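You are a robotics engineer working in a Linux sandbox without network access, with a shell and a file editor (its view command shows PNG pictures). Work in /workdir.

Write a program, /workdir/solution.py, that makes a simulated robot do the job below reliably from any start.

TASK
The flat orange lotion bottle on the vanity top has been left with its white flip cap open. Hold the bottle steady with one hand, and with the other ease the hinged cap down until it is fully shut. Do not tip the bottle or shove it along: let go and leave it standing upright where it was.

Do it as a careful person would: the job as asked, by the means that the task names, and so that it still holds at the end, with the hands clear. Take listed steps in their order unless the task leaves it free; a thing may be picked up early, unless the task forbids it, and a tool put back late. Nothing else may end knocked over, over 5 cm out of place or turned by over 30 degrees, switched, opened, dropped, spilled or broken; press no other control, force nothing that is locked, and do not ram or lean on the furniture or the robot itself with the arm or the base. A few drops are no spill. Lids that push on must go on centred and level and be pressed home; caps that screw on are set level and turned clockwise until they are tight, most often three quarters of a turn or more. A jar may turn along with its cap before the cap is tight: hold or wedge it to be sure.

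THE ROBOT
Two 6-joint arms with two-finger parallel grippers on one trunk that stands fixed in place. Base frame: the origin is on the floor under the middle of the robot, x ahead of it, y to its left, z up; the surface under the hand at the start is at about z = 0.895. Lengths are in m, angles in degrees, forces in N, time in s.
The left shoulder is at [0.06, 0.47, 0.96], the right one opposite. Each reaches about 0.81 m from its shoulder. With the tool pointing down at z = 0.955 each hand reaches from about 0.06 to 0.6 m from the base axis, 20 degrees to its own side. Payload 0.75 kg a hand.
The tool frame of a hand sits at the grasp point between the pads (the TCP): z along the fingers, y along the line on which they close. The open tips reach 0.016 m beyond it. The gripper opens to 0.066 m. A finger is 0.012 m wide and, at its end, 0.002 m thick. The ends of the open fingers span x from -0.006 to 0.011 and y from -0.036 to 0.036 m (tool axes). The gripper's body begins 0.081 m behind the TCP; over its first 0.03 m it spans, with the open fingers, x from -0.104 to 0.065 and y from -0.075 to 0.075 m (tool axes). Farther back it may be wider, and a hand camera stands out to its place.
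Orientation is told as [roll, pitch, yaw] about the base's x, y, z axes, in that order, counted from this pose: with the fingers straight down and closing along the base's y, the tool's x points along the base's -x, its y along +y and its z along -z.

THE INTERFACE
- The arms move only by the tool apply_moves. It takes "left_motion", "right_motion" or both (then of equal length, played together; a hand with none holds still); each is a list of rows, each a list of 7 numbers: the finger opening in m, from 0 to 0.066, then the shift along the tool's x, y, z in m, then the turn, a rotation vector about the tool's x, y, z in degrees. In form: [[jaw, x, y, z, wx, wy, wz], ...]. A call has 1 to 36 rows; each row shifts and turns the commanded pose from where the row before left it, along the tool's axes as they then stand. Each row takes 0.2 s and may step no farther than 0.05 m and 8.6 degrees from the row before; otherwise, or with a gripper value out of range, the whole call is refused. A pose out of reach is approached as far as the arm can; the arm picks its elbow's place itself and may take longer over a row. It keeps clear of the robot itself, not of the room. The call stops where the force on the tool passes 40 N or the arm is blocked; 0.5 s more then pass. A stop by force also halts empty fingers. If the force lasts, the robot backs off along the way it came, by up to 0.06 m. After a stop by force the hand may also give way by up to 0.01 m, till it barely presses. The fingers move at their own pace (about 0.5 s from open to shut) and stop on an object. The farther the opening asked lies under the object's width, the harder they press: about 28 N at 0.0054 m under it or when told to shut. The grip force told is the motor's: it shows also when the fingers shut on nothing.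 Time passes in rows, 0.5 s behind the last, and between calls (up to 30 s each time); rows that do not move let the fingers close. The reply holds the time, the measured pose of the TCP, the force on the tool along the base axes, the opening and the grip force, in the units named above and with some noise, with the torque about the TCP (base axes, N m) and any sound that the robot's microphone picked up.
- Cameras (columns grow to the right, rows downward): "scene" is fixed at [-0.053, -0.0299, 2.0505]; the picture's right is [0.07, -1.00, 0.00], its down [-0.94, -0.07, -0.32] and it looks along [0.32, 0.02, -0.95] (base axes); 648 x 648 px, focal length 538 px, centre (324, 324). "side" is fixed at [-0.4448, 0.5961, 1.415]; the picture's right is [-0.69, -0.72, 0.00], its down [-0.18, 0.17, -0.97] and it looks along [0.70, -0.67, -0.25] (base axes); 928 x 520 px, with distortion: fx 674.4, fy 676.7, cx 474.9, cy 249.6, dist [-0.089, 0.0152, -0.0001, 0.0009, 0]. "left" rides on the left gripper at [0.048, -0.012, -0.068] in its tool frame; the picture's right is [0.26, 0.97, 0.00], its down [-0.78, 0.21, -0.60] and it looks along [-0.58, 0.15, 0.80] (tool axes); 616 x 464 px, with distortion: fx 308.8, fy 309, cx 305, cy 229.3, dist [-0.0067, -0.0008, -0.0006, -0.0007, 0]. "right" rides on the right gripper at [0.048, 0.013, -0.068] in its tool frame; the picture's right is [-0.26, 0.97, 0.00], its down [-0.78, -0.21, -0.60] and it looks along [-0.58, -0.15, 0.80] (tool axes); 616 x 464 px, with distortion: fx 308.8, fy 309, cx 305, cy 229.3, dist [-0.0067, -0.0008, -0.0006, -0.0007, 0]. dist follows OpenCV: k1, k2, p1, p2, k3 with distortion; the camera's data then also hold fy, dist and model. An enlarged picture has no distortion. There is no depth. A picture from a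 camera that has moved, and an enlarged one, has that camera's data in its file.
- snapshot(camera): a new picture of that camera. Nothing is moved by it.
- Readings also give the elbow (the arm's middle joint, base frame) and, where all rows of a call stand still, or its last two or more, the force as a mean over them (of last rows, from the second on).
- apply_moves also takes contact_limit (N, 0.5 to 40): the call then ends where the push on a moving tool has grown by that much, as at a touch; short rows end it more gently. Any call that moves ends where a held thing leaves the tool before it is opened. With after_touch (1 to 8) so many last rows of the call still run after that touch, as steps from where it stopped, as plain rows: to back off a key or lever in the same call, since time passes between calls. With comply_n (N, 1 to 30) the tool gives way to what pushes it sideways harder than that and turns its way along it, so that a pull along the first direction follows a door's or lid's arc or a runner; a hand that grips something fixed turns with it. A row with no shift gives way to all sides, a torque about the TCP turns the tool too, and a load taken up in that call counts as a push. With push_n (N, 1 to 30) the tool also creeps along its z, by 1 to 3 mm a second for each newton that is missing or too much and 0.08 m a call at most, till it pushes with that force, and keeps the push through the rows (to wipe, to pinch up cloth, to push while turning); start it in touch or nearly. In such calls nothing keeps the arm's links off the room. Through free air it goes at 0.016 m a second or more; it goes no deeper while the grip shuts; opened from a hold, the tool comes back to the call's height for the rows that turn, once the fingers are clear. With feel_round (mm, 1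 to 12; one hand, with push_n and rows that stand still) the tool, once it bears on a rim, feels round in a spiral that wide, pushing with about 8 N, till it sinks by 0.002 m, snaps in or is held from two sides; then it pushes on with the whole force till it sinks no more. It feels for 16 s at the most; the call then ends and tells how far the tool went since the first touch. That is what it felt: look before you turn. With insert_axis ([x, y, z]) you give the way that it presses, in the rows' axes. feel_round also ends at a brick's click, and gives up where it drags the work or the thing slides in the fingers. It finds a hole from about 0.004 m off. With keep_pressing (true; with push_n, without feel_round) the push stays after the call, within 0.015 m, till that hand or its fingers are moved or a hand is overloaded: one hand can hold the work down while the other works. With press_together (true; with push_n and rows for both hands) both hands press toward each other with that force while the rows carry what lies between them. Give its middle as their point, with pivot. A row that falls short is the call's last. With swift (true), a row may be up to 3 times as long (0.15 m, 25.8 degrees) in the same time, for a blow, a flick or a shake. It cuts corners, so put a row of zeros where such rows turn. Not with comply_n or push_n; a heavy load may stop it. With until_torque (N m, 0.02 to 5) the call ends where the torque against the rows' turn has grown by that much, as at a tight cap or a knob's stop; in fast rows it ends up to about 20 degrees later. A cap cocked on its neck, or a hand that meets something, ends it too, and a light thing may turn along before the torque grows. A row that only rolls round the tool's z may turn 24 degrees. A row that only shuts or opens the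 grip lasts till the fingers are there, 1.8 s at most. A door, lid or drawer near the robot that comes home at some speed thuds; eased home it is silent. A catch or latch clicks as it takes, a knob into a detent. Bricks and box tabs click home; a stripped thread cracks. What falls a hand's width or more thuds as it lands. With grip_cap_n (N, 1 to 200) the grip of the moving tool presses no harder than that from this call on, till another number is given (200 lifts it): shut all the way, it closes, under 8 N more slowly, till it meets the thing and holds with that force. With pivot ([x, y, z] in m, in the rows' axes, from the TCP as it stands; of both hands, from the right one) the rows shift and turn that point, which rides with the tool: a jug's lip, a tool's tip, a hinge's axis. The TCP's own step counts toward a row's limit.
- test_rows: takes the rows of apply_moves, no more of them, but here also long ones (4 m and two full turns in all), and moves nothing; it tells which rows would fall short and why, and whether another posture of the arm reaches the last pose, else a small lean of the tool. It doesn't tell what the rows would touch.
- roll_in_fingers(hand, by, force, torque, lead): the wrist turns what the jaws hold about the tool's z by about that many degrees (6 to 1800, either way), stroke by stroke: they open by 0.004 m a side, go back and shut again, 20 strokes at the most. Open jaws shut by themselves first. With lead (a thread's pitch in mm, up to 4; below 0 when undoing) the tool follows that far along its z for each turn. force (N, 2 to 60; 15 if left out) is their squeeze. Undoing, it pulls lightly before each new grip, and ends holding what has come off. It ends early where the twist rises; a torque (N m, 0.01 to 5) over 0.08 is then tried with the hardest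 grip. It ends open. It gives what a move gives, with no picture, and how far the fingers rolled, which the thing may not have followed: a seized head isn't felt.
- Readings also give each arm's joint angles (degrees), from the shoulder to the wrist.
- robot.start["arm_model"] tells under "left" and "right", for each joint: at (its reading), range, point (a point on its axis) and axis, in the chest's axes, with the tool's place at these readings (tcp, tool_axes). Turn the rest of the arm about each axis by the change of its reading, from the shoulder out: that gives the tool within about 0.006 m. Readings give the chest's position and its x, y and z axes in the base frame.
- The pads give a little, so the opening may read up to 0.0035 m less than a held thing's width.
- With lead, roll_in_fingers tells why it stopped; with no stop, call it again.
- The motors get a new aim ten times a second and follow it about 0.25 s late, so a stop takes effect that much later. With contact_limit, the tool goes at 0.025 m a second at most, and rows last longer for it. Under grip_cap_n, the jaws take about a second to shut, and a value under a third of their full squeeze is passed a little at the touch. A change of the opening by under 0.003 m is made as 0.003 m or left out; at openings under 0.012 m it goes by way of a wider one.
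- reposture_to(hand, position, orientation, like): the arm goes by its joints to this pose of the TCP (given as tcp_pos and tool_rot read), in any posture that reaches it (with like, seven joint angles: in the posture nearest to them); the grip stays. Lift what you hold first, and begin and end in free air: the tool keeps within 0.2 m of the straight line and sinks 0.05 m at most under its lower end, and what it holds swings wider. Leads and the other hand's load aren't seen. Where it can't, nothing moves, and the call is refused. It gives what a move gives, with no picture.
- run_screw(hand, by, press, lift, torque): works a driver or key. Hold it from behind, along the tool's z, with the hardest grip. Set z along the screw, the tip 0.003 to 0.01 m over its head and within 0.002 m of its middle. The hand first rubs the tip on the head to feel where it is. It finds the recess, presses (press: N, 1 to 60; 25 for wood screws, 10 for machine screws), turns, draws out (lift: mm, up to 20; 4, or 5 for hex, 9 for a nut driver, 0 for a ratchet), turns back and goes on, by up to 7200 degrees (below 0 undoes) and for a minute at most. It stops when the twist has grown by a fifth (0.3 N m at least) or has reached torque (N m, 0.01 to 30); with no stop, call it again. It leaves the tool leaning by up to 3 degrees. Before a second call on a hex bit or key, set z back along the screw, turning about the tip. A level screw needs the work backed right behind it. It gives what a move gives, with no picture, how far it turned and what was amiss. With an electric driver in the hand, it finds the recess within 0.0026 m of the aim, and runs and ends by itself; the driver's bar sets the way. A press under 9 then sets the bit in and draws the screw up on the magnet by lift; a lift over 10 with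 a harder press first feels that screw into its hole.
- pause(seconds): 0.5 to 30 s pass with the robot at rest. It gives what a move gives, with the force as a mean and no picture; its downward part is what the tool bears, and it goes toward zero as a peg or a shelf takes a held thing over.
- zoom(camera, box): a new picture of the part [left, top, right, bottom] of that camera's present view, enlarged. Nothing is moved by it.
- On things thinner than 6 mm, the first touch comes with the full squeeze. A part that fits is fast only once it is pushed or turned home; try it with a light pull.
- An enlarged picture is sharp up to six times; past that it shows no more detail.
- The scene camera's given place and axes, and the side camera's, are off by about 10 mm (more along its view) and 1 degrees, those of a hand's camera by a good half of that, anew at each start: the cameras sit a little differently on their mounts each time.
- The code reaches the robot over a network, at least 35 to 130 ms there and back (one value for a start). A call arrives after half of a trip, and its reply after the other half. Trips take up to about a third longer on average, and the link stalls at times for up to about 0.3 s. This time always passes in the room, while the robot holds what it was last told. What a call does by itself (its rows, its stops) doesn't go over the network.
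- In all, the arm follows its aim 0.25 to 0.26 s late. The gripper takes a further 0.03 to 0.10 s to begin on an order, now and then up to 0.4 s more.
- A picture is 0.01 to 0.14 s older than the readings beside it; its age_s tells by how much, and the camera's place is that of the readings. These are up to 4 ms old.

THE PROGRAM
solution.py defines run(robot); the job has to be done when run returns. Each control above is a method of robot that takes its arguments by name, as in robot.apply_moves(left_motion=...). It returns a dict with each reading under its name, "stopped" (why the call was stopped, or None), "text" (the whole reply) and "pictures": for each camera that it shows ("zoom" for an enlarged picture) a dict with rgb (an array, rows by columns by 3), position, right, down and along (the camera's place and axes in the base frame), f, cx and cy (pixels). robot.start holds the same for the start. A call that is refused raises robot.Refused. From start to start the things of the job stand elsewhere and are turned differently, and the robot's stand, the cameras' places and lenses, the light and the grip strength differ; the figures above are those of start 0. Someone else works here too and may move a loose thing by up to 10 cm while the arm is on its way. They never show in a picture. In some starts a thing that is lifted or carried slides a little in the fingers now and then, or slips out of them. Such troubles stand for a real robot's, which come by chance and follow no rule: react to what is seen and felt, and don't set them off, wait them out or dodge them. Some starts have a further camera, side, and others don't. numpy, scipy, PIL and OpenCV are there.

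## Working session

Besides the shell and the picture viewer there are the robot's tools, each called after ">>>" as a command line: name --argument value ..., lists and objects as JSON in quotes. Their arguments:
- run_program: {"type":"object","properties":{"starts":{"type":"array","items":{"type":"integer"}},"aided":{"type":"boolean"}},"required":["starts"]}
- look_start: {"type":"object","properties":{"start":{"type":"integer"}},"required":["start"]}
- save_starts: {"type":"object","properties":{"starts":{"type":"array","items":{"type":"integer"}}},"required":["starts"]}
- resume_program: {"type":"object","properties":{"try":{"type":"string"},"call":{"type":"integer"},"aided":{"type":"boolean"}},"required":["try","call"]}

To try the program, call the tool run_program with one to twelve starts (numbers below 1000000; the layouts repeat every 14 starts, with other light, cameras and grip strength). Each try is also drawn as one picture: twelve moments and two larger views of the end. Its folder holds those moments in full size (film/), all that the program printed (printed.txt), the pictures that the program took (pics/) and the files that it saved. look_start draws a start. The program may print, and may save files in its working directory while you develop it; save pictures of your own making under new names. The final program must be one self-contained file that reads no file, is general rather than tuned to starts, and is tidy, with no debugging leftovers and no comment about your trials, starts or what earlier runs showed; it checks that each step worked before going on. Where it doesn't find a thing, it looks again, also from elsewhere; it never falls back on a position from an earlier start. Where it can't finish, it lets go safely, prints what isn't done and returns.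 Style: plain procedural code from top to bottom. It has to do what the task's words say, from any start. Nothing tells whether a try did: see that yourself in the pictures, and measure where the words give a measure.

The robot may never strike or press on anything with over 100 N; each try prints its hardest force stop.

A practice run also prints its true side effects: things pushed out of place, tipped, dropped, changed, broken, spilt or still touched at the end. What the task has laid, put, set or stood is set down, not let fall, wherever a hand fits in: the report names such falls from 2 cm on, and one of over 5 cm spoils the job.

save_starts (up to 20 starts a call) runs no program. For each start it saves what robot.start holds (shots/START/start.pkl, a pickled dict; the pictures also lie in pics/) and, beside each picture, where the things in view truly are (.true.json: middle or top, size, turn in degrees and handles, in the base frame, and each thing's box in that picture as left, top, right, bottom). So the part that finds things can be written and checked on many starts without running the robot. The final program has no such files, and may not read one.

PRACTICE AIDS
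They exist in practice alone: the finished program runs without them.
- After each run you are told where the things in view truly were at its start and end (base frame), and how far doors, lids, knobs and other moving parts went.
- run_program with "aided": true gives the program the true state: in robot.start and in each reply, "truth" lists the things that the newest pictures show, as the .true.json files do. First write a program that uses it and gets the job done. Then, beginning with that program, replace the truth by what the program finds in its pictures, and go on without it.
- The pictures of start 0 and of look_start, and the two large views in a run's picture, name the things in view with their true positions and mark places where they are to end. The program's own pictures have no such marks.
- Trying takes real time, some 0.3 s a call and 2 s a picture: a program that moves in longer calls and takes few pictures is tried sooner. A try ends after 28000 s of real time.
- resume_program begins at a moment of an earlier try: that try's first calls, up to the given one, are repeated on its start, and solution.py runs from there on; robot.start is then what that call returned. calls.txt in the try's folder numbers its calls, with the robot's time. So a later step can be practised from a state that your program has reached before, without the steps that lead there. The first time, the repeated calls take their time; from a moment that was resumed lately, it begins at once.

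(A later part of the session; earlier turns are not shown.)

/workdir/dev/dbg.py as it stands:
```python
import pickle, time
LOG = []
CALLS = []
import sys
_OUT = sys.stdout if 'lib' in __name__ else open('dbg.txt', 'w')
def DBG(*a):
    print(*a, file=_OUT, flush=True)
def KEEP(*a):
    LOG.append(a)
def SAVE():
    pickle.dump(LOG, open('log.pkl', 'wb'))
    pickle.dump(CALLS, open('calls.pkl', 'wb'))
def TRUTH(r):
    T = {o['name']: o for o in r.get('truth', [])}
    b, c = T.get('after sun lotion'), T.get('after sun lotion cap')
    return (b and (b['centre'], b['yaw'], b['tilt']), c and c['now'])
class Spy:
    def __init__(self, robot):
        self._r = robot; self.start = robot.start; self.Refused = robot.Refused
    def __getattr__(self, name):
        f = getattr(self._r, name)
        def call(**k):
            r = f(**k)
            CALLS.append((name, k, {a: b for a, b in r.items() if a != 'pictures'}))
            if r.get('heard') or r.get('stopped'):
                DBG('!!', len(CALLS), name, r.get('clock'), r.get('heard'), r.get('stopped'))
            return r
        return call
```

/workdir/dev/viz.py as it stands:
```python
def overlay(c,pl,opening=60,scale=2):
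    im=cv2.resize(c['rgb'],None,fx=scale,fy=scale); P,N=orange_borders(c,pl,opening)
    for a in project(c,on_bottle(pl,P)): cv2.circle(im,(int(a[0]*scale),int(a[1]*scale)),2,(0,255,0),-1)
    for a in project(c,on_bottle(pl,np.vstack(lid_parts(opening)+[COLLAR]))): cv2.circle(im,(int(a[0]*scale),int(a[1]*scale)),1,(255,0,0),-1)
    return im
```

```bash
cd /workdir && ls -la solution.py && wc -l solution.py && python3 -m py_compile solution.py && echo ok && grep -n "open(\|pickle\|truth\|imwrite\|np.save\|np.load" solution.py; ls dev; ls shots | wc -l; cat solution.py
```

```text
-rw-r--r-- 1 agent agent 44028 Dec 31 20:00 solution.py
906 solution.py
ok
base.py
build.sh
chk.py
dbg.py
e1.py
e2.py
e3.py
final.py
fing.py
lib.py
m.png
mont.py
p0_head.py
p1_see.py
p2_find.py
p3_move.py
p4_job.py
p4_job_v1.py
p5_spy.py
plan.py
s2.py
s3.py
s4.py
s5.py
s6.py
shape.pkl
shape.py
sheet.py
sheet_all.png
sheet_crop.png
sheet_side.png
sum.py
t1.py
t10.py
t11.py
t12.py
t13.py
t14.py
t15.py
t16.py
t17.py
t2.py
t3.py
t4.py
t6.py
t8.py
t9.py
v5.py
views.pkl
viz.py
x1.py
x2.py
x3.py
80
"""Shut the flip cap of the orange lotion bottle: one hand holds the bottle, the other presses the lid home.

A model of the bottle is fitted to the pictures. The fixed cameras give its rough place. Each hand is then
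steered by its own camera, relative to the bottle as that hand sees it, which cancels the arm's errors.

The bottle's frame has its origin under the foot, x along the flat faces, y toward the hinge and z up.
A "place" is the pair (origin, axes) of that frame in base coordinates.
"""
from itertools import product

import cv2
import numpy as np
from scipy.ndimage import map_coordinates
from scipy.spatial.transform import Rotation

UP = np.array([0.0, 0.0, 1.0])
COUNTER_Z = 0.895


class Unfinished(Exception):
    """A step that could not be done."""


# ---------------------------------------------------------------- geometry

def turn(rotvec):
    return Rotation.from_rotvec(rotvec).as_matrix()


def turn_between(a, b):
    """Rotation vector, in degrees and outer axes, that takes the axes a to the axes b."""
    return Rotation.from_matrix(b @ a.T).as_rotvec(degrees=True)


def heading(degrees):
    return np.array([np.cos(np.radians(degrees)), np.sin(np.radians(degrees)), 0.0])


def bearing(v):
    return np.degrees(np.arctan2(v[1], v[0]))


def unit(v):
    return v / (np.linalg.norm(v, axis=-1, keepdims=True) + 1e-12)


def pointing(azimuth, dip):
    """Tool axes for fingers that point along the azimuth, dipped below level, with the camera underneath."""
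    z = np.cos(np.radians(dip)) * heading(azimuth) - np.sin(np.radians(dip)) * UP
    y = heading(azimuth + 90)
    return np.column_stack([np.cross(y, z), y, z])


def on_bottle(place, points):
    return place[0] + np.asarray(points) @ place[1].T


# ---------------------------------------------------------------- the bottle's shape

MIDDLE = np.array([0.0, 0.0, 0.13])  # the middle of the part that the cameras see best
HINGE = np.array([0.0, 0.016, 0.183])
LEVELS = np.array([0.0, 0.082, 0.1493, 0.1538, 0.166])  # heights along the body ...
WIDTHS = np.array([0.826, 1.0, 0.858, 0.808, 0.44])  # ... and its width there, as a share of the greatest
AROUND = np.linspace(0, 2 * np.pi, 60, endpoint=False)
LABEL_TOP = 0.132


def body_point(angle, z, proud=0.0):
    """A point on the body's rounded, flat cross-section, or so far proud of it."""
    scale = np.interp(z, LEVELS, WIDTHS)
    c, s = np.cos(angle), np.sin(angle)
    r = (np.abs(c) ** 3 + np.abs(s) ** 3) ** (-1 / 3)
    return np.stack(np.broadcast_arrays((0.0351 * scale + proud) * r * c, (0.0202 * scale + proud) * r * s, z), -1)


def disc(radius, y, heights):
    return np.vstack([np.column_stack([radius * np.cos(AROUND), y + radius * np.sin(AROUND), np.full(len(AROUND), z)])
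                      for z in heights])


def label(first, last, bottom):
    """The white part of a label: its facets, and points on its border with the border's direction and the normal."""
    angles = np.linspace(first, last, 25)
    low = bottom(body_point(angles, 0.056)[:, 0])
    grid = np.array([body_point(angles, z + 0 * low, 0.0009) for z in (low, LEVELS[1], LABEL_TOP)])
    facets = np.stack([grid[:-1, :-1], grid[:-1, 1:], grid[1:, 1:], grid[1:, :-1]], 2).reshape(-1, 4, 3)
    rising = np.linspace(low[0], LABEL_TOP, 25)
    points, along, normals = [], [], []
    for a, z in ((angles, low), (last + 0 * low, rising), (angles[::-1], LABEL_TOP), (first + 0 * low, rising[::-1])):
        side = body_point(a, z, 0.0009)
        normal = np.cross(body_point(a + 1e-3, z) - body_point(a, z), body_point(a, z + 1e-4) - body_point(a, z))
        points.append(side[1:-1])
        along.append(unit(side[2:] - side[:-2]))
        normals.append(unit(normal)[1:-1])
    return facets, np.vstack(points), np.vstack(along), np.vstack(normals)


BODY = body_point(AROUND[None], LEVELS[:, None]).reshape(-1, 3)
COLLAR = disc(0.0164, 0.0, (0.1644, 0.182))
LID_DISC = disc(0.0162, -0.016, (0.0015, 0.006))
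LID_TAB = np.array([[x, y, z] for x in (-0.007, 0.007) for y in (-0.031, -0.038) for z in (0.003, 0.006)])
BACK_LABEL = label(0.553, np.pi - 0.553, lambda x: 0.0237 + 0 * x)
FRONT_LABEL = label(np.pi + 0.485, 2 * np.pi - 0.485, lambda x: 0.0562 + 0.0037 * np.cos(130 * x))
LABEL_FACETS, LABEL_POINTS, LABEL_ALONG, LABEL_NORMALS = (np.concatenate(p) for p in zip(BACK_LABEL, FRONT_LABEL))


def lid_parts(opening):
    """The lid's disc and its thumb tab, with the lid open by so many degrees."""
    swing = turn([-np.radians(opening), 0, 0])
    return [HINGE + part @ swing.T for part in (LID_DISC, LID_TAB)]


# ---------------------------------------------------------------- pictures

def camera_axes(picture):
    return np.column_stack([picture["right"], picture["down"], picture["along"]])


def project(picture, points):
    d = (points - picture["position"]) @ camera_axes(picture)
    depth = np.maximum(d[..., 2], 0.005)
    x, y = d[..., 0] / depth, d[..., 1] / depth
    if "dist" in picture:
        k1, k2 = picture["dist"][:2]
        r2 = np.minimum(x * x + y * y, 2.0)
        x, y = x * (1 + r2 * (k1 + r2 * k2)), y * (1 + r2 * (k1 + r2 * k2))
    return np.stack([picture["cx"] + picture["f"] * x, picture["cy"] + picture.get("fy", picture["f"]) * y], -1)


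def pixels_per_mm(picture, point):
    return 0.001 * picture["f"] / max(0.03, (point - picture["position"]) @ picture["along"])


def sample(image, pixels):
    return map_coordinates(image, [pixels[..., 1] - 0.5, pixels[..., 0] - 0.5], order=1, cval=np.nan)


def orange_mask(picture):
    r, g, b = np.moveaxis(cv2.blur(picture["rgb"].astype(np.float32), (3, 3)), 2, 0)
    return ((b < 0.43 * r) & (r > 65) & (g > 0.27 * r) & (g < 0.74 * r) & (g > 1.1 * b)).astype(np.float32)


def outline(pixels, points, spacing):
    """Evenly spaced points on the outline of a convex part, their outward normals in the picture, and the polygon."""
    corners = cv2.convexHull(pixels.astype(np.float32), returnPoints=False)[:, 0]
    polygon, points = pixels[corners], points[corners]
    sides = np.roll(polygon, -1, 0) - polygon
    length = np.r_[0, np.cumsum(np.linalg.norm(sides, axis=1))]
    at = np.arange(spacing / 2, length[-1], spacing)
    k = np.searchsorted(length, at) - 1
    share = ((at - length[k]) / (length[k + 1] - length[k]))[:, None]
    return points[k] + share * (np.roll(points, -1, 0) - points)[k], unit(sides[k])[:, ::-1] * [1, -1], polygon


def depth_in(polygon, pixels):
    """How far pixels lie inside a convex polygon (below 0: outside)."""
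    outward = unit(np.roll(polygon, -1, 0) - polygon)[:, ::-1] * [1, -1]
    return ((polygon[None] - pixels[:, None]) * outward).sum(2).min(1)


def find_edges(image, pixels, normals, reach, least):
    """The steepest fall of the image along each normal within reach, and whether there is a clear one."""
    offsets = np.arange(-reach - 1.5, reach + 1.51, 0.5)
    profile = sample(image, pixels[:, None] + offsets[None, :, None] * normals[:, None])
    fall, offsets = np.nan_to_num(profile[:, :-6] - profile[:, 6:]), offsets[3:-3]
    weight = np.clip(fall - 0.5 * fall.max(1, keepdims=True), 0, None)
    weight *= np.abs(offsets - offsets[fall.argmax(1)][:, None]) < 3.5
    found = pixels + ((weight * offsets).sum(1) / (weight.sum(1) + 1e-9))[:, None] * normals
    return found, fall.max(1) > least


def robust_step(misfit, x, sigma, scale):
    """Gauss-Newton steps on misfit(x), with outliers beyond scale played down and x held toward 0 by sigma."""
    for _ in range(4):
        e = misfit(x)
        jacobian = np.column_stack([(misfit(x + 1e-5 * d) - e) / 1e-5 for d in np.eye(len(x))])
        weighted = jacobian.T / (scale ** 2 + e ** 2)
        x = x - np.linalg.solve(weighted @ jacobian + np.diag(sigma ** -2), weighted @ e + x / sigma ** 2)
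    return x


# ---------------------------------------------------------------- fitting the bottle

def orange_template(picture, place, opening, shrink):
    """The bottle's orange parts as the camera would show them, shrunk, and the template's corner in that picture."""
    def pixels(points):
        return project(picture, on_bottle(place, points)) * shrink
    size = np.array(picture["rgb"].shape[1::-1]) * shrink
    body = pixels(BODY)
    corner = np.floor(np.clip(body.min(0) - 2, -0.3 * size, size))
    end = np.ceil(np.clip(body.max(0) + 2, corner + 2, 1.3 * size))
    template = np.zeros((end - corner)[::-1].astype(int), np.float32)

    def fixed_point(p):
        return np.round((p - corner - 0.5) * 16).astype(np.int32)
    cv2.fillConvexPoly(template, cv2.convexHull(fixed_point(body)), 1.0, shift=4)
    facets = pixels(LABEL_FACETS)
    a, b = facets[:, 2] - facets[:, 0], facets[:, 3] - facets[:, 1]
    white = list(fixed_point(facets[a[:, 0] * b[:, 1] < a[:, 1] * b[:, 0]]))
    if (picture["position"] - place[0]) @ place[1][:, 2] > LEVELS[-1]:
        white += [cv2.convexHull(fixed_point(pixels(part))) for part in [COLLAR] + lid_parts(opening)]
    for polygon in white:
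        cv2.fillConvexPoly(template, polygon, 0.0, shift=4)
    return template, corner.astype(int)


def best_match(picture, places, opening, reach, level):
    """Slide each of the places by up to reach (m) across the view; return the one that covers the orange best.

    With level, the bottle keeps its height. The second result is the share of overlap, 0 to 1.
    """
    middle = on_bottle(places[0], MIDDLE)
    per_mm = pixels_per_mm(picture, middle)
    shrink = min(2.0, 1.0 / per_mm)
    orange = cv2.resize(orange_mask(picture), None, fx=shrink, fy=shrink, interpolation=cv2.INTER_AREA)
    slide = max(1, int(1000 * reach * per_mm * shrink))
    pad = slide + max(orange.shape) // 3 + 4
    orange, seen = np.pad(orange, pad), np.pad(np.ones_like(orange), pad)
    best = (places[0], 0.0)
    for place in places:
        template, corner = orange_template(picture, place, opening, shrink)
        left, top = corner + pad - slide
        window = np.s_[top:top + template.shape[0] + 2 * slide, left:left + template.shape[1] + 2 * slide]
        surround = cv2.dilate(template, np.ones((7, 7), np.uint8))
        both = cv2.matchTemplate(orange[window], template, cv2.TM_CCORR)
        either = (cv2.matchTemplate(seen[window], template, cv2.TM_CCORR) - both
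                  + cv2.matchTemplate(orange[window], surround, cv2.TM_CCORR))
        _, overlap, _, at = cv2.minMaxLoc(both / np.maximum(either, 0.5 * template.sum() + 1))
        if overlap > best[1]:
            middle = on_bottle(place, MIDDLE)
            per_metre = 1000 * shrink * pixels_per_mm(picture, middle)
            step = camera_axes(picture)[:, :2] @ (np.array(at) - slide) / per_metre
            if level:
                ray = middle + step - picture["position"]
                step = step - ray * step[2] / min(ray[2], -0.1)
            best = ((place[0] + step, place[1]), overlap)
    return best


def orange_borders(picture, place, opening):
    """Model points where the camera should see the orange end, with normals that point away from the orange."""
    def pixels(points):
        return project(picture, on_bottle(place, points))
    mm = pixels_per_mm(picture, on_bottle(place, MIDDLE))
    eye = (picture["position"] - place[0]) @ place[1]
    rim, rim_normals, body = outline(pixels(BODY), BODY, 2.5 * mm)
    neck, neck_normals, collar = outline(pixels(COLLAR), COLLAR, 2.0 * mm)
    lid = np.vstack(lid_parts(opening))
    lid = outline(pixels(lid), lid, mm)[2]
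    from_above = eye[2] > LEVELS[-1]

    def uncovered(points):
        return ~(from_above & (np.maximum(depth_in(collar, pixels(points)), depth_in(lid, pixels(points))) > -mm))
    labelled = (np.abs(rim[:, 1]) > 0.14 * np.abs(rim[:, 0])) & (rim[:, 2] > 0.015) & (rim[:, 2] < LABEL_TOP + 0.002)
    on_rim = ~labelled & (rim[:, 2] < 0.162) & uncovered(rim)
    on_neck = from_above & (depth_in(body, pixels(neck)) > 2 * mm) & (depth_in(lid, pixels(neck)) < -mm)
    facing = (LABEL_NORMALS * unit(eye - LABEL_POINTS)).sum(1)
    on_label = uncovered(LABEL_POINTS) & np.where(LABEL_POINTS[:, 2] > LABEL_TOP - 1e-4, facing > 0.02,
                                                  (facing > 0.2) & (depth_in(body, pixels(LABEL_POINTS)) > 2 * mm))
    label_normals = unit(pixels(LABEL_POINTS + 1e-4 * LABEL_ALONG) - pixels(LABEL_POINTS))[:, ::-1] * [1, -1]
    points = np.vstack([rim[on_rim], neck[on_neck], LABEL_POINTS[on_label]])
    normals = np.vstack([rim_normals[on_rim], -neck_normals[on_neck], label_normals[on_label]])
    size = np.array(picture["rgb"].shape[1::-1])
    shown = ((pixels(points) > 5) & (pixels(points) < size - 5)).all(1)
    for polygon in picture.get("fingers", ()):
        shown &= depth_in(polygon, pixels(points)) < -6
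    return points[shown], normals[shown]


def refine(picture, place, opening, sigma, reaches=(8, 5, 3, 2, 1.5, 1.5)):
    """Fit the place to the borders of the orange. Returns it with the share of the borders that agree.

    sigma tells how far the place may be off: three shifts in m and three turns in radians.
    """
    rgb = picture["rgb"].astype(np.float32)
    orangeness = rgb[..., 0] - 1.3 * rgb[..., 2]
    middle = on_bottle(place, MIDDLE)
    mm = pixels_per_mm(picture, middle)

    def moved(x):
        axes = turn(x[3:]) @ place[1]
        return middle + x[:3] - axes @ MIDDLE, axes
    x = np.zeros(6)
    for reach in reaches:
        points, normals = orange_borders(picture, moved(x), opening)
        if len(points) < 15:
            return place, 0.0
        expected = project(picture, on_bottle(moved(x), points))
        found, clear = find_edges(orangeness, expected, normals, max(3, reach * mm), 20)

        def misfit(x):
            return ((project(picture, on_bottle(moved(x), points)) - found) * normals).sum(1)[clear] / mm
        x = robust_step(misfit, x, np.array(sigma), 0.3 * reach)
    return moved(x), float((np.abs(misfit(x)) < max(0.6, 1 / mm)).sum() / len(points))


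def lid_evidence(picture, place, openings):
    """For each opening of the lid, how well edges in the picture follow its outline, 0 to 1."""
    def pixels(points):
        return project(picture, on_bottle(place, points))
    mm = pixels_per_mm(picture, on_bottle(place, HINGE))
    smooth = cv2.GaussianBlur(np.log(picture["rgb"].astype(np.float32) + 30), (0, 0), max(0.8, 0.2 * mm))
    slopes = [[cv2.Sobel(smooth[..., c], cv2.CV_32F, 1 - k, k) * mm / 8 for k in (0, 1)] for c in (0, 2)]
    collar = outline(pixels(COLLAR), COLLAR, mm)[2]
    evidence = []
< truncated lines 364-643 >
...e[0] + viewpoint(axes, NEAR_VIEW), OPEN), (first, 0.0), (last, 0.0))
        gap = min(clearance(holding_arm, arm_balls(name, pose, axes, jaw)) for pose, jaw in poses)
        cost = (strain(name, first, axes) + strain(name, last, axes)) / 2 + (swing / 30) ** 2 + ((dip - 42) / 20) ** 2
        cost += 0.5 * max(0, heading(azimuth) @ back) ** 2 + (max(0, 0.035 - gap) / 0.012) ** 2
        ways.append((cost, name, axes))
    return min(ways, key=lambda way: way[0])


def best_hold(place):
    """The hold that is easiest for both hands together: (cost, hand, tool axes)."""
    return min(holds(place), key=lambda way: way[0] + best_press(place, *way[1:])[0])


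# ---------------------------------------------------------------- moving a hand

def note(hand, reply):
    """Keep the hand's readings from a reply."""
    name = hand["name"]
    hand["tcp"] = np.array(reply[name + "_tcp_pos"], float)
    hand["axes"] = Rotation.from_euler("xyz", reply[name + "_tool_rot"], degrees=True).as_matrix() @ TOOL_DOWN
    hand["jaw"] = max(0.0, reply[name + "_grip_width"])
    hand["force"] = np.array(reply[name + "_wrist_force"], float)
    hand["clicked"] |= "click" in str(reply.get("heard"))
    return reply


def shift(robot, hand, step, rotation=(0, 0, 0), speed=0.1, rest=0, **options):
    """Move the hand by a step and a rotation vector in degrees, both in base axes; then rest for so many rows."""
    count = max(1, int(np.ceil(np.linalg.norm(step) / (0.2 * speed))), int(np.ceil(np.linalg.norm(rotation) / 4)))
    step, spin = np.divide(step, count), np.divide(rotation, count)
    axes, rows = hand["axes"], []
    for _ in range(count):
        rows.append([hand["grip"], *(step @ axes), *(spin @ axes)])
        axes = turn(np.radians(spin)) @ axes
    rows = np.array(rows + [[hand["grip"], 0, 0, 0, 0, 0, 0]] * rest).tolist()
    for first in range(0, len(rows), 36):
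        reply = note(hand, robot.apply_moves(**{hand["name"] + "_motion": rows[first:first + 36]}, **options))
        if reply["stopped"]:
            break
    return reply


def offset(hand, point, axes):
    """The shift and the turn that take the hand to a pose given in the bottle's frame."""
    return on_bottle(hand["place"], point) - hand["tcp"], turn_between(hand["axes"], hand["place"][1] @ axes)


def go(robot, hand, point, axes, **options):
    step, rotation = offset(hand, point, axes)
    return shift(robot, hand, step, rotation, **options)


def swing_to(robot, hand, tcp, axes):
    """Take the arm through free air to a pose, in the planned posture, or else in a straight line."""
    orientation = Rotation.from_matrix(axes @ TOOL_DOWN).as_euler("xyz", degrees=True)
    try:
        note(hand, robot.reposture_to(hand=hand["name"], position=tcp.tolist(), orientation=orientation.tolist(),
                                      like=posture(hand["name"], tcp, axes)[0].tolist()))
    except robot.Refused:
        shift(robot, hand, tcp - hand["tcp"], turn_between(hand["axes"], axes))
    if np.linalg.norm(tcp - hand["tcp"]) > 0.07:
        raise Unfinished("an arm did not get to its place, so the cap is still open")


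def set_jaw(robot, hand, grip, **options):
    hand["grip"] = grip
    return shift(robot, hand, np.zeros(3), **options)


def look(robot, hand, opening, rough=False):
    """Update the bottle's place as this hand sees it. False if the bottle isn't seen."""
    picture = robot.snapshot(camera=hand["name"])["pictures"][hand["name"]]
    if hand["mount"] is None:
        hand["mount"] = calibrate(hand["name"], picture, hand["jaw"])
    hand["view"] = hand_view(hand, picture)
    partly_hidden = hand["role"] == "press"
    place = track(hand["view"], hand["place"], opening, rough, 0.5 if partly_hidden else 0.72)
    hand["place"] = place or hand["place"]
    return place is not None


# ---------------------------------------------------------------- the job

STANDOFF = 0.16  # how far from the bottle a hand is well clear of it
HOLD_FORCE = 12
MOST_PRESS = 36  # as read, with the joints' friction in it
OVER_LID = 0.243  # a height above the bottle's foot that the lid cannot reach
LOOKOUTS = ((0.27, 0.24, 50), (0.36, 0.26, 25), (0.2, 0.24, 80))  # a hand's x, |y| and inward heading, to search from


def new_hand(robot, name):
    hand = {"name": name, "grip": OPEN, "role": None, "place": None, "clicked": False}
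    note(hand, robot.start)
    hand["home"] = hand["tcp"], hand["axes"]
    hand["mount"] = calibrate(name, robot.start["pictures"][name], hand["jaw"])
    return hand


def find_bottle(robot, hands):
    """The bottle's place and the opening of its lid, from the fixed cameras or else from the hands' cameras."""
    for camera in ("scene", "side"):
        found = camera in robot.start["pictures"] and search_with(robot, camera)
        if found:
            return found
    for hand in hands:
        side = np.sign(SHOULDERS[hand["name"]][1])
        for x, y, inward in LOOKOUTS:
            swing_to(robot, hand, np.array([x, side * y, COUNTER_Z + 0.31]), pointing(-side * inward, 62))
            found = search_with(robot, "scene") or search_with(robot, hand["name"])
            if found:
                break
        swing_to(robot, hand, *hand["home"])
        if found:
            return found
    raise Unfinished("the bottle was not found, so the cap is still open")


def has_moved(before, now):
    """Whether two places of the bottle differ by more than the cameras and the arm may be off."""
    shifted = np.linalg.norm(on_bottle(now, MIDDLE) - on_bottle(before, MIDDLE)) > 0.025
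    return shifted or abs(now[1][:, 0] @ before[1][:, 0]) < np.cos(np.radians(20))


def steer_to(robot, hand, point, axes, opening, tolerance):
    """Go and look in turns until the hand is at the pose. False if it is stopped or the bottle has moved away."""
    step, rotation = offset(hand, point, axes)
    for attempt in range(8):
        before = hand["place"]
        stopped = shift(robot, hand, step, rotation, speed=0.06, rest=1)["stopped"]
        if stopped or not look(robot, hand, opening) or has_moved(before, hand["place"]):
            return False
        step, rotation = offset(hand, point, axes)
        miss = step @ hand["place"][1]
        too_far = np.abs(miss) > np.array(tolerance) * (1 + attempt / 4)
        if not too_far.any() and np.linalg.norm(rotation) < 4:
            return True
        step, rotation = hand["place"][1] @ (miss * too_far), rotation * (np.linalg.norm(rotation) > 2)
    return False


def grip_bottle(robot, hand, axes, opening):
    """From the standoff, bring the fingers round the bottle and close them gently. True if it is held."""
    if not look(robot, hand, opening, rough=True):
        return False
    for distance, tolerance in ((0.11, (0.02, 0.01, 0.02)), (0.07, (0.01, 0.004, 0.012)),
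                                (0.035, (0.01, 0.004, 0.012)), (0.003, (0.005, 0.001, 0.01))):
        if not steer_to(robot, hand, GRIP_POINT - distance * axes[:, 2], axes, opening, tolerance):
            return False
    set_jaw(robot, hand, 0.05)
    set_jaw(robot, hand, 0.0, grip_cap_n=HOLD_FORCE, rest=3)
    return 0.033 < hand["jaw"] < 0.048


def draw_back(robot, hand):
    """Open the fingers and take them straight back to the standoff."""
    set_jaw(robot, hand, OPEN, rest=2)
    start, way = hand["tcp"], -hand["axes"][:, 2]
    distance = STANDOFF - (start - on_bottle(hand["place"], GRIP_POINT)) @ way
    for share in (0.2, 0.4, 1.0):
        shift(robot, hand, start + share * max(0.0, distance) * way - hand["tcp"], speed=0.06)


def take_hold(robot, hands):
    """Find the bottle and hold it by its flat faces. Returns the holding hand and the opening of the lid.

    If the bottle turns out to have been moved, or is lost from sight, the hand goes back and the hold is planned anew.
    """
    found = None
    for farther in (0.0, 0.02, -0.02, 0.04, 0.0):
        place, opening = found or find_bottle(robot, hands.values())
        _, name, axes = best_hold(place)
        hand = hands[name]
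        home, home_axes = hand["home"]
        standoff = on_bottle(place, GRIP_POINT) - (STANDOFF + farther) * axes[:, 2]
        via = (home + 0.75 * (standoff - home) + 0.08 * UP,
               turn(0.75 * np.radians(turn_between(home_axes, axes))) @ home_axes)
        swing_to(robot, hand, *via)
        found = search_with(robot, "scene")
        if not (found and has_moved(place, found[0])):
            swing_to(robot, hand, standoff, axes)
            hand.update(role="hold", place=place)
            if grip_bottle(robot, hand, place[1].T @ axes, opening):
                return hand, opening
            draw_back(robot, hand)
            hand["role"] = found = None
            swing_to(robot, hand, *via)
        swing_to(robot, hand, home, home_axes)
    raise Unfinished("the bottle could not be taken hold of, so the cap is still open")


def face_lid(robot, hand, holder, opening):
    """Bring the free hand to where it sees the held bottle. Returns its tool axes in the bottle's frame."""
    place = upright(on_bottle(holder["place"], GRIP_POINT), bearing(holder["place"][1][:, 0]))
    axes = best_press(place, holder["name"], holder["axes"])[2]
    for back, rise in ((0.0, 0.0), (0.03, -0.015), (0.03, 0.025)):
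        swing_to(robot, hand, place[0] + viewpoint(axes, FAR_VIEW + back) + rise * UP, axes)
        hand.update(role="press", place=place)
        if look(robot, hand, opening, rough=True):
            return place[1].T @ axes
    raise Unfinished("the free hand does not see the bottle, so the cap is still open")


def inspect_lid(robot, hand, axes, opening):
    """Measure the lid's opening from close by; the expected one stands if the lid can't be made out.

    The lid also tells which way the bottle faces, so the tool axes in the bottle's frame are returned with it.
    """
    hand["grip"] = OPEN
    for back in (NEAR_VIEW, FAR_VIEW):
        if steer_to(robot, hand, viewpoint(axes, back), axes, opening, (0.01, 0.01, 0.012)):
            break
    else:
        raise Unfinished("the cap could not be seen to be shut")
    box = box_round(hand["view"], on_bottle(hand["place"], disc(0.025, 0.0, (0.14, 0.215))))
    view = hand_view(hand, robot.zoom(camera=hand["name"], box=box)["pictures"]["zoom"])
    place, _ = refine(view, hand["place"], opening, [0.002] * 3 + [0.01] * 3, (2, 1.5))
    clarity, measured, spin = read_lid(view, place)
    if clarity < 0.5:
        return opening, axes
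    hand["place"] = hand["place"][0], hand["place"][1] @ spin
    return measured, spin.T @ axes


def on_lid(opening, radius, gap=0.0):
    """A point at the back of the lid, so far from the hinge and off its surface by the gap."""
    return HINGE + turn([-np.radians(opening), 0, 0]) @ [0, -radius, 0.006 + gap]


def fingertips(hand):
    """Where the shut fingers end, in the bottle's frame."""
    return (hand["tcp"] + hand["axes"] @ TIP - hand["place"][0]) @ hand["place"][1]


def lead(robot, hand, axes, path, speed, tolerance):
    """Take the fingertips from point to point, going on only when they are near. False if they don't get there."""
    for point in np.array(path) - axes @ TIP:
        for _ in range(3):
            stopped = go(robot, hand, point, axes, speed=speed)["stopped"]
            miss = np.linalg.norm(offset(hand, point, axes)[0])
            if stopped or miss < tolerance:
                break
        if stopped or miss > 0.02:
            return False
    return True


def cross_over(robot, hand, axes, spot):
    """Take the fingertips up and then across, higher than the lid reaches, to above the spot."""
    return lead(robot, hand, axes, [np.r_[point[:2], OVER_LID] for point in (fingertips(hand), spot)], 0.05, 0.01)


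def fold_lid(robot, hand, axes, opening):
    """Come down behind the lid with shut fingers and lead it along its arc as far as the catch."""
    behind, touch, count = on_lid(opening, 0.024, 0.018), on_lid(opening, 0.024), 2 + opening // 9
    down = np.linspace(np.r_[behind[:2], OVER_LID], behind, 6)[1:]
    toward = np.linspace(behind, touch, 5)[1:-1]
    arc = [on_lid(*stage) for stage in zip(np.linspace(opening, 5, count), np.linspace(0.024, 0.026, count))]
    hand["grip"] = 0.0
    return cross_over(robot, hand, axes, behind) and lead(robot, hand, axes, [*down, *toward, *arc], 0.025, 0.006)


def press_lid(robot, hand):
    """Press straight down, a little harder with each step, until the catch clicks; then ease off again."""
    up = hand["place"][1][:, 2]
    spot, travel = hand["tcp"], np.zeros(3)
    for _ in range(40):
        sunk = (spot - hand["tcp"]) @ up
        if hand["clicked"] or hand["force"] @ up > MOST_PRESS or sunk > 0.02:
            break
        step = 0.6 * (spot - sunk * up - hand["tcp"]) - 0.003 * up
        travel += step
        if shift(robot, hand, step, speed=0.015)["stopped"]:
            return
    shift(robot, hand, -travel, speed=0.03)


def shut_lid(robot, hand, holder, opening):
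    """Fold the lid down and press it home, until it has clicked and is seen to be down.

    Without a click, the lid is pressed at least twice and has to be seen lying quite flat.
    """
    axes = face_lid(robot, hand, holder, opening)
    opening, axes = inspect_lid(robot, hand, axes, opening)
    for attempt in range(4):
        hand["clicked"] = False
        if fold_lid(robot, hand, axes, opening):
            press_lid(robot, hand)
        cross_over(robot, hand, axes, viewpoint(axes, NEAR_VIEW) + axes @ TIP)
        opening, axes = inspect_lid(robot, hand, axes, 0 if hand["clicked"] else opening)
        if (hand["clicked"] and opening <= 12) or (attempt > 0 and opening <= 2):
            return
    raise Unfinished("the cap is not fully shut")


def clear_away(robot, hands):
    """Take the pressing hand away from the cap, then let go of the bottle and draw back."""
    busy = {hand["role"]: hand for hand in hands.values()}
    if "press" in busy:
        hand = busy["press"]
        axes = hand["place"][1].T @ hand["axes"]
        if np.linalg.norm(fingertips(hand)[:2]) < 0.04:
            cross_over(robot, hand, axes, viewpoint(axes, NEAR_VIEW))
        go(robot, hand, viewpoint(axes, STANDOFF), axes, speed=0.08)
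    if "hold" in busy:
        draw_back(robot, busy["hold"])


def run(robot):
    hands = {name: new_hand(robot, name) for name in SHOULDERS}
    try:
        holder, opening = take_hold(robot, hands)
        stood = holder["place"]
        shut_lid(robot, hands["left" if holder["name"] == "right" else "right"], holder, opening)
    except (Unfinished, robot.Refused) as trouble:
        print("Not done:", trouble)
        clear_away(robot, hands)
        return
    clear_away(robot, hands)
    if look(robot, holder, 0) and not has_moved(stood, holder["place"]):
        print("Done: the cap is shut and the bottle stands where it was.")
    else:
        print("Not done: the cap is shut, but the bottle is not seen standing where it was.")
```

```bash
cd /workdir && sed -n 300,590p solution.py
```

```text
        return project(picture, on_bottle(place, points))
    mm = pixels_per_mm(picture, on_bottle(place, HINGE))
    smooth = cv2.GaussianBlur(np.log(picture["rgb"].astype(np.float32) + 30), (0, 0), max(0.8, 0.2 * mm))
    slopes = [[cv2.Sobel(smooth[..., c], cv2.CV_32F, 1 - k, k) * mm / 8 for k in (0, 1)] for c in (0, 2)]
    collar = outline(pixels(COLLAR), COLLAR, mm)[2]
    evidence = []
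    for opening in openings:
        parts = [outline(pixels(part), part, mm) for part in lid_parts(opening)]
        scores = []
        for (points, normals, _), other in zip(parts, parts[::-1]):
            at = pixels(points)
            free = (depth_in(other[2], at) < 0) & (depth_in(collar, at) < -0.8 * mm)
            at, normals = at[free], normals[free]
            along = normals[:, ::-1] * [1, -1]
            across = np.linspace(-0.6, 0.6, 5)[:, None, None, None] * normals
            grid = at + mm * (across + np.linspace(-1, 1, 5)[:, None, None] * along)
            strength = 0
            for gx, gy in slopes:
                g = np.nan_to_num(np.stack([sample(gx, grid), sample(gy, grid)], -1))
                clean = np.abs((g * normals).sum(-1).mean(1)) - 1.5 * np.abs((g * along).sum(-1)).mean(1)
                strength = np.maximum(strength, clean.max(0))
            scores.append(strength / (strength + 0.05))
        evidence.append(np.concatenate(scores + [[0.0]]).mean())
    return np.array(evidence)


# ---------------------------------------------------------------- finding the bottle

OPENINGS = np.arange(25, 126, 5)  # of a lid that stands open, in degrees
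HALF_OPEN = 60  # stands in for the opening until it has been measured


def upright(foot, yaw):
    return np.array([foot[0], foot[1], COUNTER_Z]), turn(np.radians(yaw) * UP)


def at_height(picture, ray, z):
    return picture["position"] + ray * (z - picture["position"][2]) / min(ray[2], -1e-3)


def candidates(picture):
    """Rough places of the orange things in the picture that could be the bottle, likeliest first."""
    orange = orange_mask(picture)
    count, blobs, _, centres = cv2.connectedComponentsWithStats(cv2.dilate(orange, np.ones((9, 9))).astype(np.uint8))
    areas = np.bincount(blobs.ravel(), orange.ravel(), count)
    found = []
    for k in 1 + np.argsort(-areas[1:])[:12]:
        ray = camera_axes(picture) @ np.r_[(centres[k] - [picture["cx"], picture["cy"]]) / picture["f"], 1]
        spot = at_height(picture, ray, COUNTER_Z + 0.11)
        if 0.05 < spot[0] < 0.85 and abs(spot[1]) < 0.5 and areas[k] > 120 * pixels_per_mm(picture, spot) ** 2:
            for reach in (0.08, 0.02):
                all_round = [upright(spot, yaw) for yaw in range(0, 360, 15)]
                place, overlap = best_match(picture, all_round, HALF_OPEN, reach, True)
                spot = place[0]
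            if overlap > 0.25 and spot[0] < 0.75:
                found.append((overlap, place))
    return [place for _, place in sorted(found, key=lambda item: -item[0])]


def identify(picture, place):
    """Fit the bottle either way round near the place. Returns (place, opening of the lid), or None."""
    sigma = [0.02, 0.02, 0.02, 0.02, 0.02, 0.2]
    fits = []
    for side in (0, 180):
        fit = place
        for spread, reach in ((range(side - 90, side + 90, 10), 0.03), (range(-9, 10, 3), 0.01)):
            yaw = bearing(fit[1][:, 0])
            fit, _ = best_match(picture, [upright(fit[0], yaw + d) for d in spread], HALF_OPEN, reach, True)
        fit, _ = refine(picture, fit, HALF_OPEN, sigma, (5, 3, 2))
        lid = lid_evidence(picture, fit, OPENINGS)
        opening = OPENINGS[lid.argmax()]
        fit, agreed = refine(picture, fit, opening, sigma, (2, 1.5))
        overlap = best_match(picture, [fit], opening, 0.001, True)[1]
        fits.append((agreed + overlap + lid.max(), agreed, overlap, fit, opening))
    _, agreed, overlap, fit, opening = max(fits, key=lambda item: item[0])
    if agreed < 0.6 or overlap < 0.45:
        return None
    sight = unit(on_bottle(fit, MIDDLE) - picture["position"])
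    return upright(at_height(picture, sight, COUNTER_Z + MIDDLE[2]), bearing(fit[1][:, 0])), opening


def read_lid(picture, place):
    """How clearly a close picture shows the lid (0 to 1), its opening, and the bottle's turn that suits it best."""
    readings = []
    for spin in (0, -6, 6, -12, 12, 168, 174, 180, 186, 192):
        openings = OPENINGS if spin else np.r_[0:14:2, 15:126:5]
        evidence = lid_evidence(picture, (place[0], place[1] @ turn(np.radians(spin) * UP)), openings)
        readings.append((evidence.max() - (0.05 if spin else 0), openings[evidence.argmax()], spin))
    clarity, opening, spin = max(readings)
    return clarity, opening, turn(np.radians(spin) * UP)


def box_round(picture, points):
    """A square part of the picture round the points, enlarged no more than stays sharp."""
    height, width = picture["rgb"].shape[:2]
    pixels = project(picture, points)
    half = np.clip(0.6 * np.ptp(pixels, axis=0).max(), height / 12, height / 2)
    centre = np.clip((pixels.min(0) + pixels.max(0)) / 2, half, [width - half, height - half])
    return [int(v) for v in np.r_[centre - half, centre + half]]


def search_with(robot, camera):
    """Look for the bottle with one camera. Returns (place, opening of the lid), or None."""
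    picture = robot.snapshot(camera=camera)["pictures"][camera]
    for place in candidates(picture)[:3]:
        box = box_round(picture, on_bottle(place, np.vstack([BODY, disc(0.035, 0.0, (0.2, 0.22))])))
        found = identify(robot.zoom(camera=camera, box=box)["pictures"]["zoom"], place)
        if found:
            return found
    return None


# ---------------------------------------------------------------- the hands' cameras

OPEN = 0.066
TIP = np.array([0.0085, 0.0, 0.0158])  # the corner of the shut fingers that touches the lid, in tool axes


def nominal_mount(name):
    """The position and the axes that a hand's camera is said to have, in tool axes."""
    s = 1 if name == "left" else -1
    axes = np.array([[0.256 * s, 0.9667, 0.0], [-0.7757, 0.2055 * s, -0.5968], [-0.5769, 0.1527 * s, 0.8024]]).T
    return np.array([0.0475, -0.0125 * s, -0.068]), Rotation.from_matrix(axes).as_matrix()


def finger_edges(jaw, side, length):
    """The three straight edges that bound a finger's end as its camera sees it, in tool axes."""
    y = jaw / 2
    inner, tip, outer = np.array([[-0.00125, y, 0.01576], [0.00854, y, 0.01576], [0.00854, y + 0.00224, 0.01576]])
    inner_root, outer_root = [inner, outer] + length * np.array([[-0.348, 0.0933, -1], [0.207, 0.42, -1]])
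    return np.array([(inner_root, inner), (inner, tip), (outer, outer_root)]) * [1, side, 1]


def with_pose(picture, position, axes):
    return dict(picture, position=position, right=axes[:, 0], down=axes[:, 1], along=axes[:, 2])


def calibrate(name, picture, jaw):
    """Where the camera truly sits on the hand, from the outline of the open fingers; None if that isn't clear."""
    position, axes = nominal_mount(name)
    points, along = [], []
    for side in (-1, 1):
        for a, b in finger_edges(jaw, side, 0.028):
            points += [a + t * (b - a) for t in np.linspace(0.12, 0.88, 12)]
            along += [side * unit(b - a)] * 12
    points, along = np.array(points), np.array(along)

    def pixels(x, p=points):
        return project(with_pose(picture, position + x[:3], turn(x[3:]) @ axes), p)

    def normals(x):
        return unit(pixels(x, points + 1e-4 * along) - pixels(x))[:, ::-1] * [1, -1]
    light = picture["rgb"].astype(np.float32).max(2)
    dark = cv2.GaussianBlur(np.clip((95 - light) / 45, 0, 1), (0, 0), 2)
    across, deep = np.arange(-0.0135, 0.014, 0.0015), np.arange(-0.024, 0.025, 0.003)
    shifts = np.stack(np.meshgrid(across, across, deep), -1).reshape(-1, 3) @ axes.T
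    x = np.zeros(6)
    tried, out = pixels(x, points - shifts[:, None]), 4 * normals(x)
    x[:3] = shifts[np.nan_to_num(sample(dark, tried - out) - sample(dark, tried + out)).sum(1).argmax()]
    for reach in (10, 6, 4, 3):
        out = normals(x)
        found, clear = find_edges(-light, pixels(x), out, reach, 12)

        def misfit(x):
            return ((pixels(x) - found) * out).sum(1)[clear]
        x = robust_step(misfit, x, np.array([0.007] * 3 + [0.007] * 3), 0.15 * reach)
    agreed = (np.abs(misfit(x)) < 0.8).sum() / len(points)
    return (position + x[:3], turn(x[3:]) @ axes) if agreed > 0.75 else None


def hand_view(hand, picture):
    """The picture with the camera put where it truly sits on the hand, and with the fingers' outlines."""
    position, axes = nominal_mount(hand["name"])
    hand["axes"] = Rotation.from_matrix(camera_axes(picture) @ axes.T).as_matrix()
    hand["tcp"] = picture["position"] - hand["axes"] @ position
    position, axes = hand["mount"] or (position, axes)
    view = with_pose(picture, hand["tcp"] + hand["axes"] @ position, hand["axes"] @ axes)
    corners = [hand["tcp"] + finger_edges(hand["jaw"], side, 0.055).reshape(-1, 3) @ hand["axes"].T for side in (-1, 1)]
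    view["fingers"] = [cv2.convexHull(project(view, c).astype(np.float32))[:, 0] for c in corners]
    return view


def track(view, place, opening, rough, least):
    """The bottle's place in a hand's view, starting from where it is expected; None if it isn't there.

    If that place is rough or fits badly, the bottle is sought farther round and at several depths, unless it is
    between the fingers. Such a find counts only if the share of its borders that agree is over least.
    """
    fit, agreed = (place, 0.0) if rough else refine(view, place, opening, [0.002] * 3 + [0.01] * 3, (4, 3, 2, 1.5, 1.5))
    middle = on_bottle(place, MIDDLE)
    if agreed < 0.75 and np.linalg.norm(middle - view["position"]) > 0.11:
        sight = unit(middle - view["position"])
        tilts = [turn(sight * roll) @ place[1] for roll in (0, -0.12, -0.06, 0.06, 0.12)]
        others = []
        for depth in (0, -0.02, 0.02, -0.04, 0.04):
            guesses = [(middle + depth * sight - axes @ MIDDLE, axes) for axes in tilts]
            guess, _ = best_match(view, guesses, opening, 0.08, False)
            others.append(refine(view, guess, opening, [0.02] * 3 + [0.07] * 3))
        other, other_agreed = max(others, key=lambda item: item[1])
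        if other_agreed > max(least, agreed + 0.2):
            fit, agreed = other, other_agreed
    return fit if agreed > 0.4 else None


# ---------------------------------------------------------------- choosing the arms' poses

SHOULDERS = {"left": np.array([0.06, 0.47, 0.96]), "right": np.array([0.06, -0.47, 0.96])}
UPPER_ARM, FOREARM, WRIST_TO_TCP = 0.3059, 0.3, 0.2
TOOL_DOWN = np.diag([-1.0, 1.0, -1.0])
GRIP_POINT = np.array([0.0, 0.0, 0.112])  # in the bottle's frame
FAR_VIEW, NEAR_VIEW = 0.14, 0.07  # how far from the bottle the pressing hand stands to look at it


def posture(name, tcp, axes):
    """Joint angles for a pose of the tool, the wrist's distance from the shoulder, and the elbow's position."""
    wrist = tcp - WRIST_TO_TCP * axes[:, 2]
    out = wrist - SHOULDERS[name]
    reach, azimuth = np.linalg.norm(out), bearing(out)
    cosine = (reach ** 2 + UPPER_ARM ** 2 - FOREARM ** 2) / (2 * reach * UPPER_ARM)
    rise = np.arcsin(out[2] / reach) + np.arccos(np.clip(cosine, -1, 1))
    elbow = SHOULDERS[name] + UPPER_ARM * (np.cos(rise) * heading(azimuth) + np.sin(rise) * UP)
    fore, across = unit(wrist - elbow), heading(azimuth + 90)
    m = np.array([fore, across, np.cross(fore, across)]) @ np.column_stack([axes[:, 2], axes[:, 1], -axes[:, 0]])
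    roll, twist = np.degrees([np.arctan2(m[1, 0], -m[2, 0]), np.arctan2(m[0, 1], m[0, 2])])
    bend = np.degrees(np.arccos(np.clip(m[0, 0], -1, 1)))
    if abs(roll) > 140:
        roll, bend, twist = roll - 180 * np.sign(roll), -bend, twist - 180 * np.sign(twist)
    s = 1 if name == "right" else -1
    shoulder = 78.77 - np.degrees(rise)
    joints = [s * azimuth, shoulder, 0.0, 90 - np.degrees(np.arcsin(fore[2])) - shoulder, s * roll, bend, s * twist]
    return np.array(joints), reach, elbow


def strain(name, tcp, axes):
    """A cost for poses near the end of the arm's reach or with the wrist nearly straight or bent far."""
    joints, reach, _ = posture(name, tcp, axes)
    bend = abs(joints[5])
    excess = [(reach - 0.52) / 0.03, (reach - 0.57) / 0.012, (0.3 - reach) / 0.02, (22 - bend) / 10, (bend - 95) / 8]
    return (np.maximum(0, excess) ** 2).sum()


def arm_balls(name, tcp, axes, jaw):
    """Balls (x, y, z, radius) that cover a hand and its forearm."""
    rail = [(0, y, -0.096, 0.028) for y in (-0.055, -0.02, 0.02, 0.055)]
    body = [(0, 0, -0.135, 0.035), (0, 0, -0.18, 0.035), (-0.084, 0, -0.117, 0.031), (-0.045, 0, -0.125, 0.025)]
    camera = [(0.048, 0, -0.078, 0.026)]
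    finger = ((0.002, 0.008, 0.01), (0.008, -0.018, 0.016), (0.016, -0.052, 0.026))
    balls = np.array(rail + body + camera + [(0, s * (jaw / 2 + y), z, r) for s in (-1, 1) for y, z, r in finger])
    forearm = np.linspace(tcp - WRIST_TO_TCP * axes[:, 2], posture(name, tcp, axes)[2], 7)
    return np.column_stack([np.vstack([tcp + balls[:, :3] @ axes.T, forearm]), np.r_[balls[:, 3], [0.04] * 7]])


def clearance(a, b):
    return (np.linalg.norm(a[:, None, :3] - b[None, :, :3], axis=2) - a[:, None, 3] - b[None, :, 3]).min()


def holds(place):
    """Ways to take the bottle by its flat faces: (cost, hand, tool axes)."""
    yaw, grip = bearing(place[1][:, 0]), on_bottle(place, GRIP_POINT)
    ways = []
    for name, side, askew, dip in product(SHOULDERS, (0, 180), (0, -8, 8, -16, 16), (8, 14, 20, 26)):
        azimuth = (yaw + side + askew + 180) % 360 - 180
        axes = pointing(azimuth, dip)
        cost = strain(name, grip, axes) + 0.5 * strain(name, grip - 0.07 * axes[:, 2], axes)
        cost += ((dip - 18) / 12) ** 2 + (max(0, abs(azimuth) - 85) / 15) ** 2 + (askew / 4) ** 2
        ways.append((cost, name, axes))
    return sorted(ways, key=lambda way: way[0])[:16]


def viewpoint(axes, back):
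    """Where the pressing hand stands, so far back from the bottle's foot, to have the top of the bottle in view."""
    return min(0.23, 0.13 - 0.155 * axes[2, 2]) * UP - back * unit(axes[:, 2] * [1, 1, 0])


def best_press(place, holder, holder_axes):
    """The easiest way for the other hand to reach the lid, clear of the holding arm: (cost, hand, tool axes)."""
    name, outward = ("right", 1) if holder == "left" else ("left", -1)
    top, back = on_bottle(place, [0, 0, 0.19]), place[1][:, 1]
    holding_arm = arm_balls(holder, on_bottle(place, GRIP_POINT), holder_axes, 0.04)
    ways = []
    for swing, dip in product(range(-30, 61, 10), (19, 25, 32, 40, 48)):
        azimuth = bearing(top - SHOULDERS[name]) + outward * swing
        axes = pointing(azimuth, dip)
        tcp = top - axes @ TIP
        first, last = tcp + 0.05 * UP + 0.03 * back, tcp - 0.01 * back
        poses = ((place[0] + viewpoint(axes, NEAR_VIEW), OPEN), (first, 0.0), (last, 0.0))
        gap = min(clearance(holding_arm, arm_balls(name, pose, axes, jaw)) for pose, jaw in poses)
        cost = (strain(name, first, axes) + strain(name, last, axes)) / 2 + (swing / 30) ** 2 + ((dip - 42) / 20) ** 2
        cost += 0.5 * max(0, heading(azimuth) @ back) ** 2 + (max(0, 0.035 - gap) / 0.012) ** 2
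        ways.append((cost, name, axes))
    return min(ways, key=lambda way: way[0])
```

```bash
cd /workdir && cat dev/lib.py; ls shots | tr '\n' ' '; ls shots/2000 shots/2000/pics; cat shots/2000/pics/*scene*.true.json | head -60
```

```text
import os
_d=os.path.dirname(os.path.abspath(__file__))
exec(''.join(open(os.path.join(_d,f)).read() for f in ('p0_head.py','dbg.py','p1_see.py','p2_find.py','p3_move.py','viz.py')))
0 1 10 11 12 13 14 15 16 17 18 19 2 20 2000 2001 2002 2003 2004 2005 2006 2007 2008 2009 2010 2011 2012 2013 2014 2015 2016 2017 2018 2019 21 22 23 24 25 26 27 28 29 3 30 30020 30021 30022 30023 30024 30025 30026 30027 30028 30029 30030 30031 30032 30033 30034 30035 30036 30037 30038 30039 31 32 33 34 35 36 37 38 39 4 5 6 7 8 9 shots/2000:
pics
start.pkl

shots/2000/pics:
000_left.json
000_left.png
000_left.true.json
000_right.json
000_right.png
000_right.true.json
000_scene.json
000_scene.png
000_scene.true.json
000_side.json
000_side.png
000_side.true.json
{"time_s": 0.0, "things": [{"name": "after sun lotion", "centre": [0.472, -0.013, 0.986], "size": [0.07, 0.041, 0.182], "yaw": 10.0, "tilt": 0, "foot_top_z": [0.895, 1.077], "box": [299, 394, 321, 435]}, {"name": "after sun lotion cap", "centre": [0.47, -0.002, 1.095], "handles": [[0.472, -0.011, 1.111]], "moves": "turns", "axis": [-0.98, -0.18, 0.0], "pivot": [0.469, 0.003, 1.078], "now": 60.0, "shut_open": [0.0, 125.0], "box": [308, 395, 320, 413]}]}
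```

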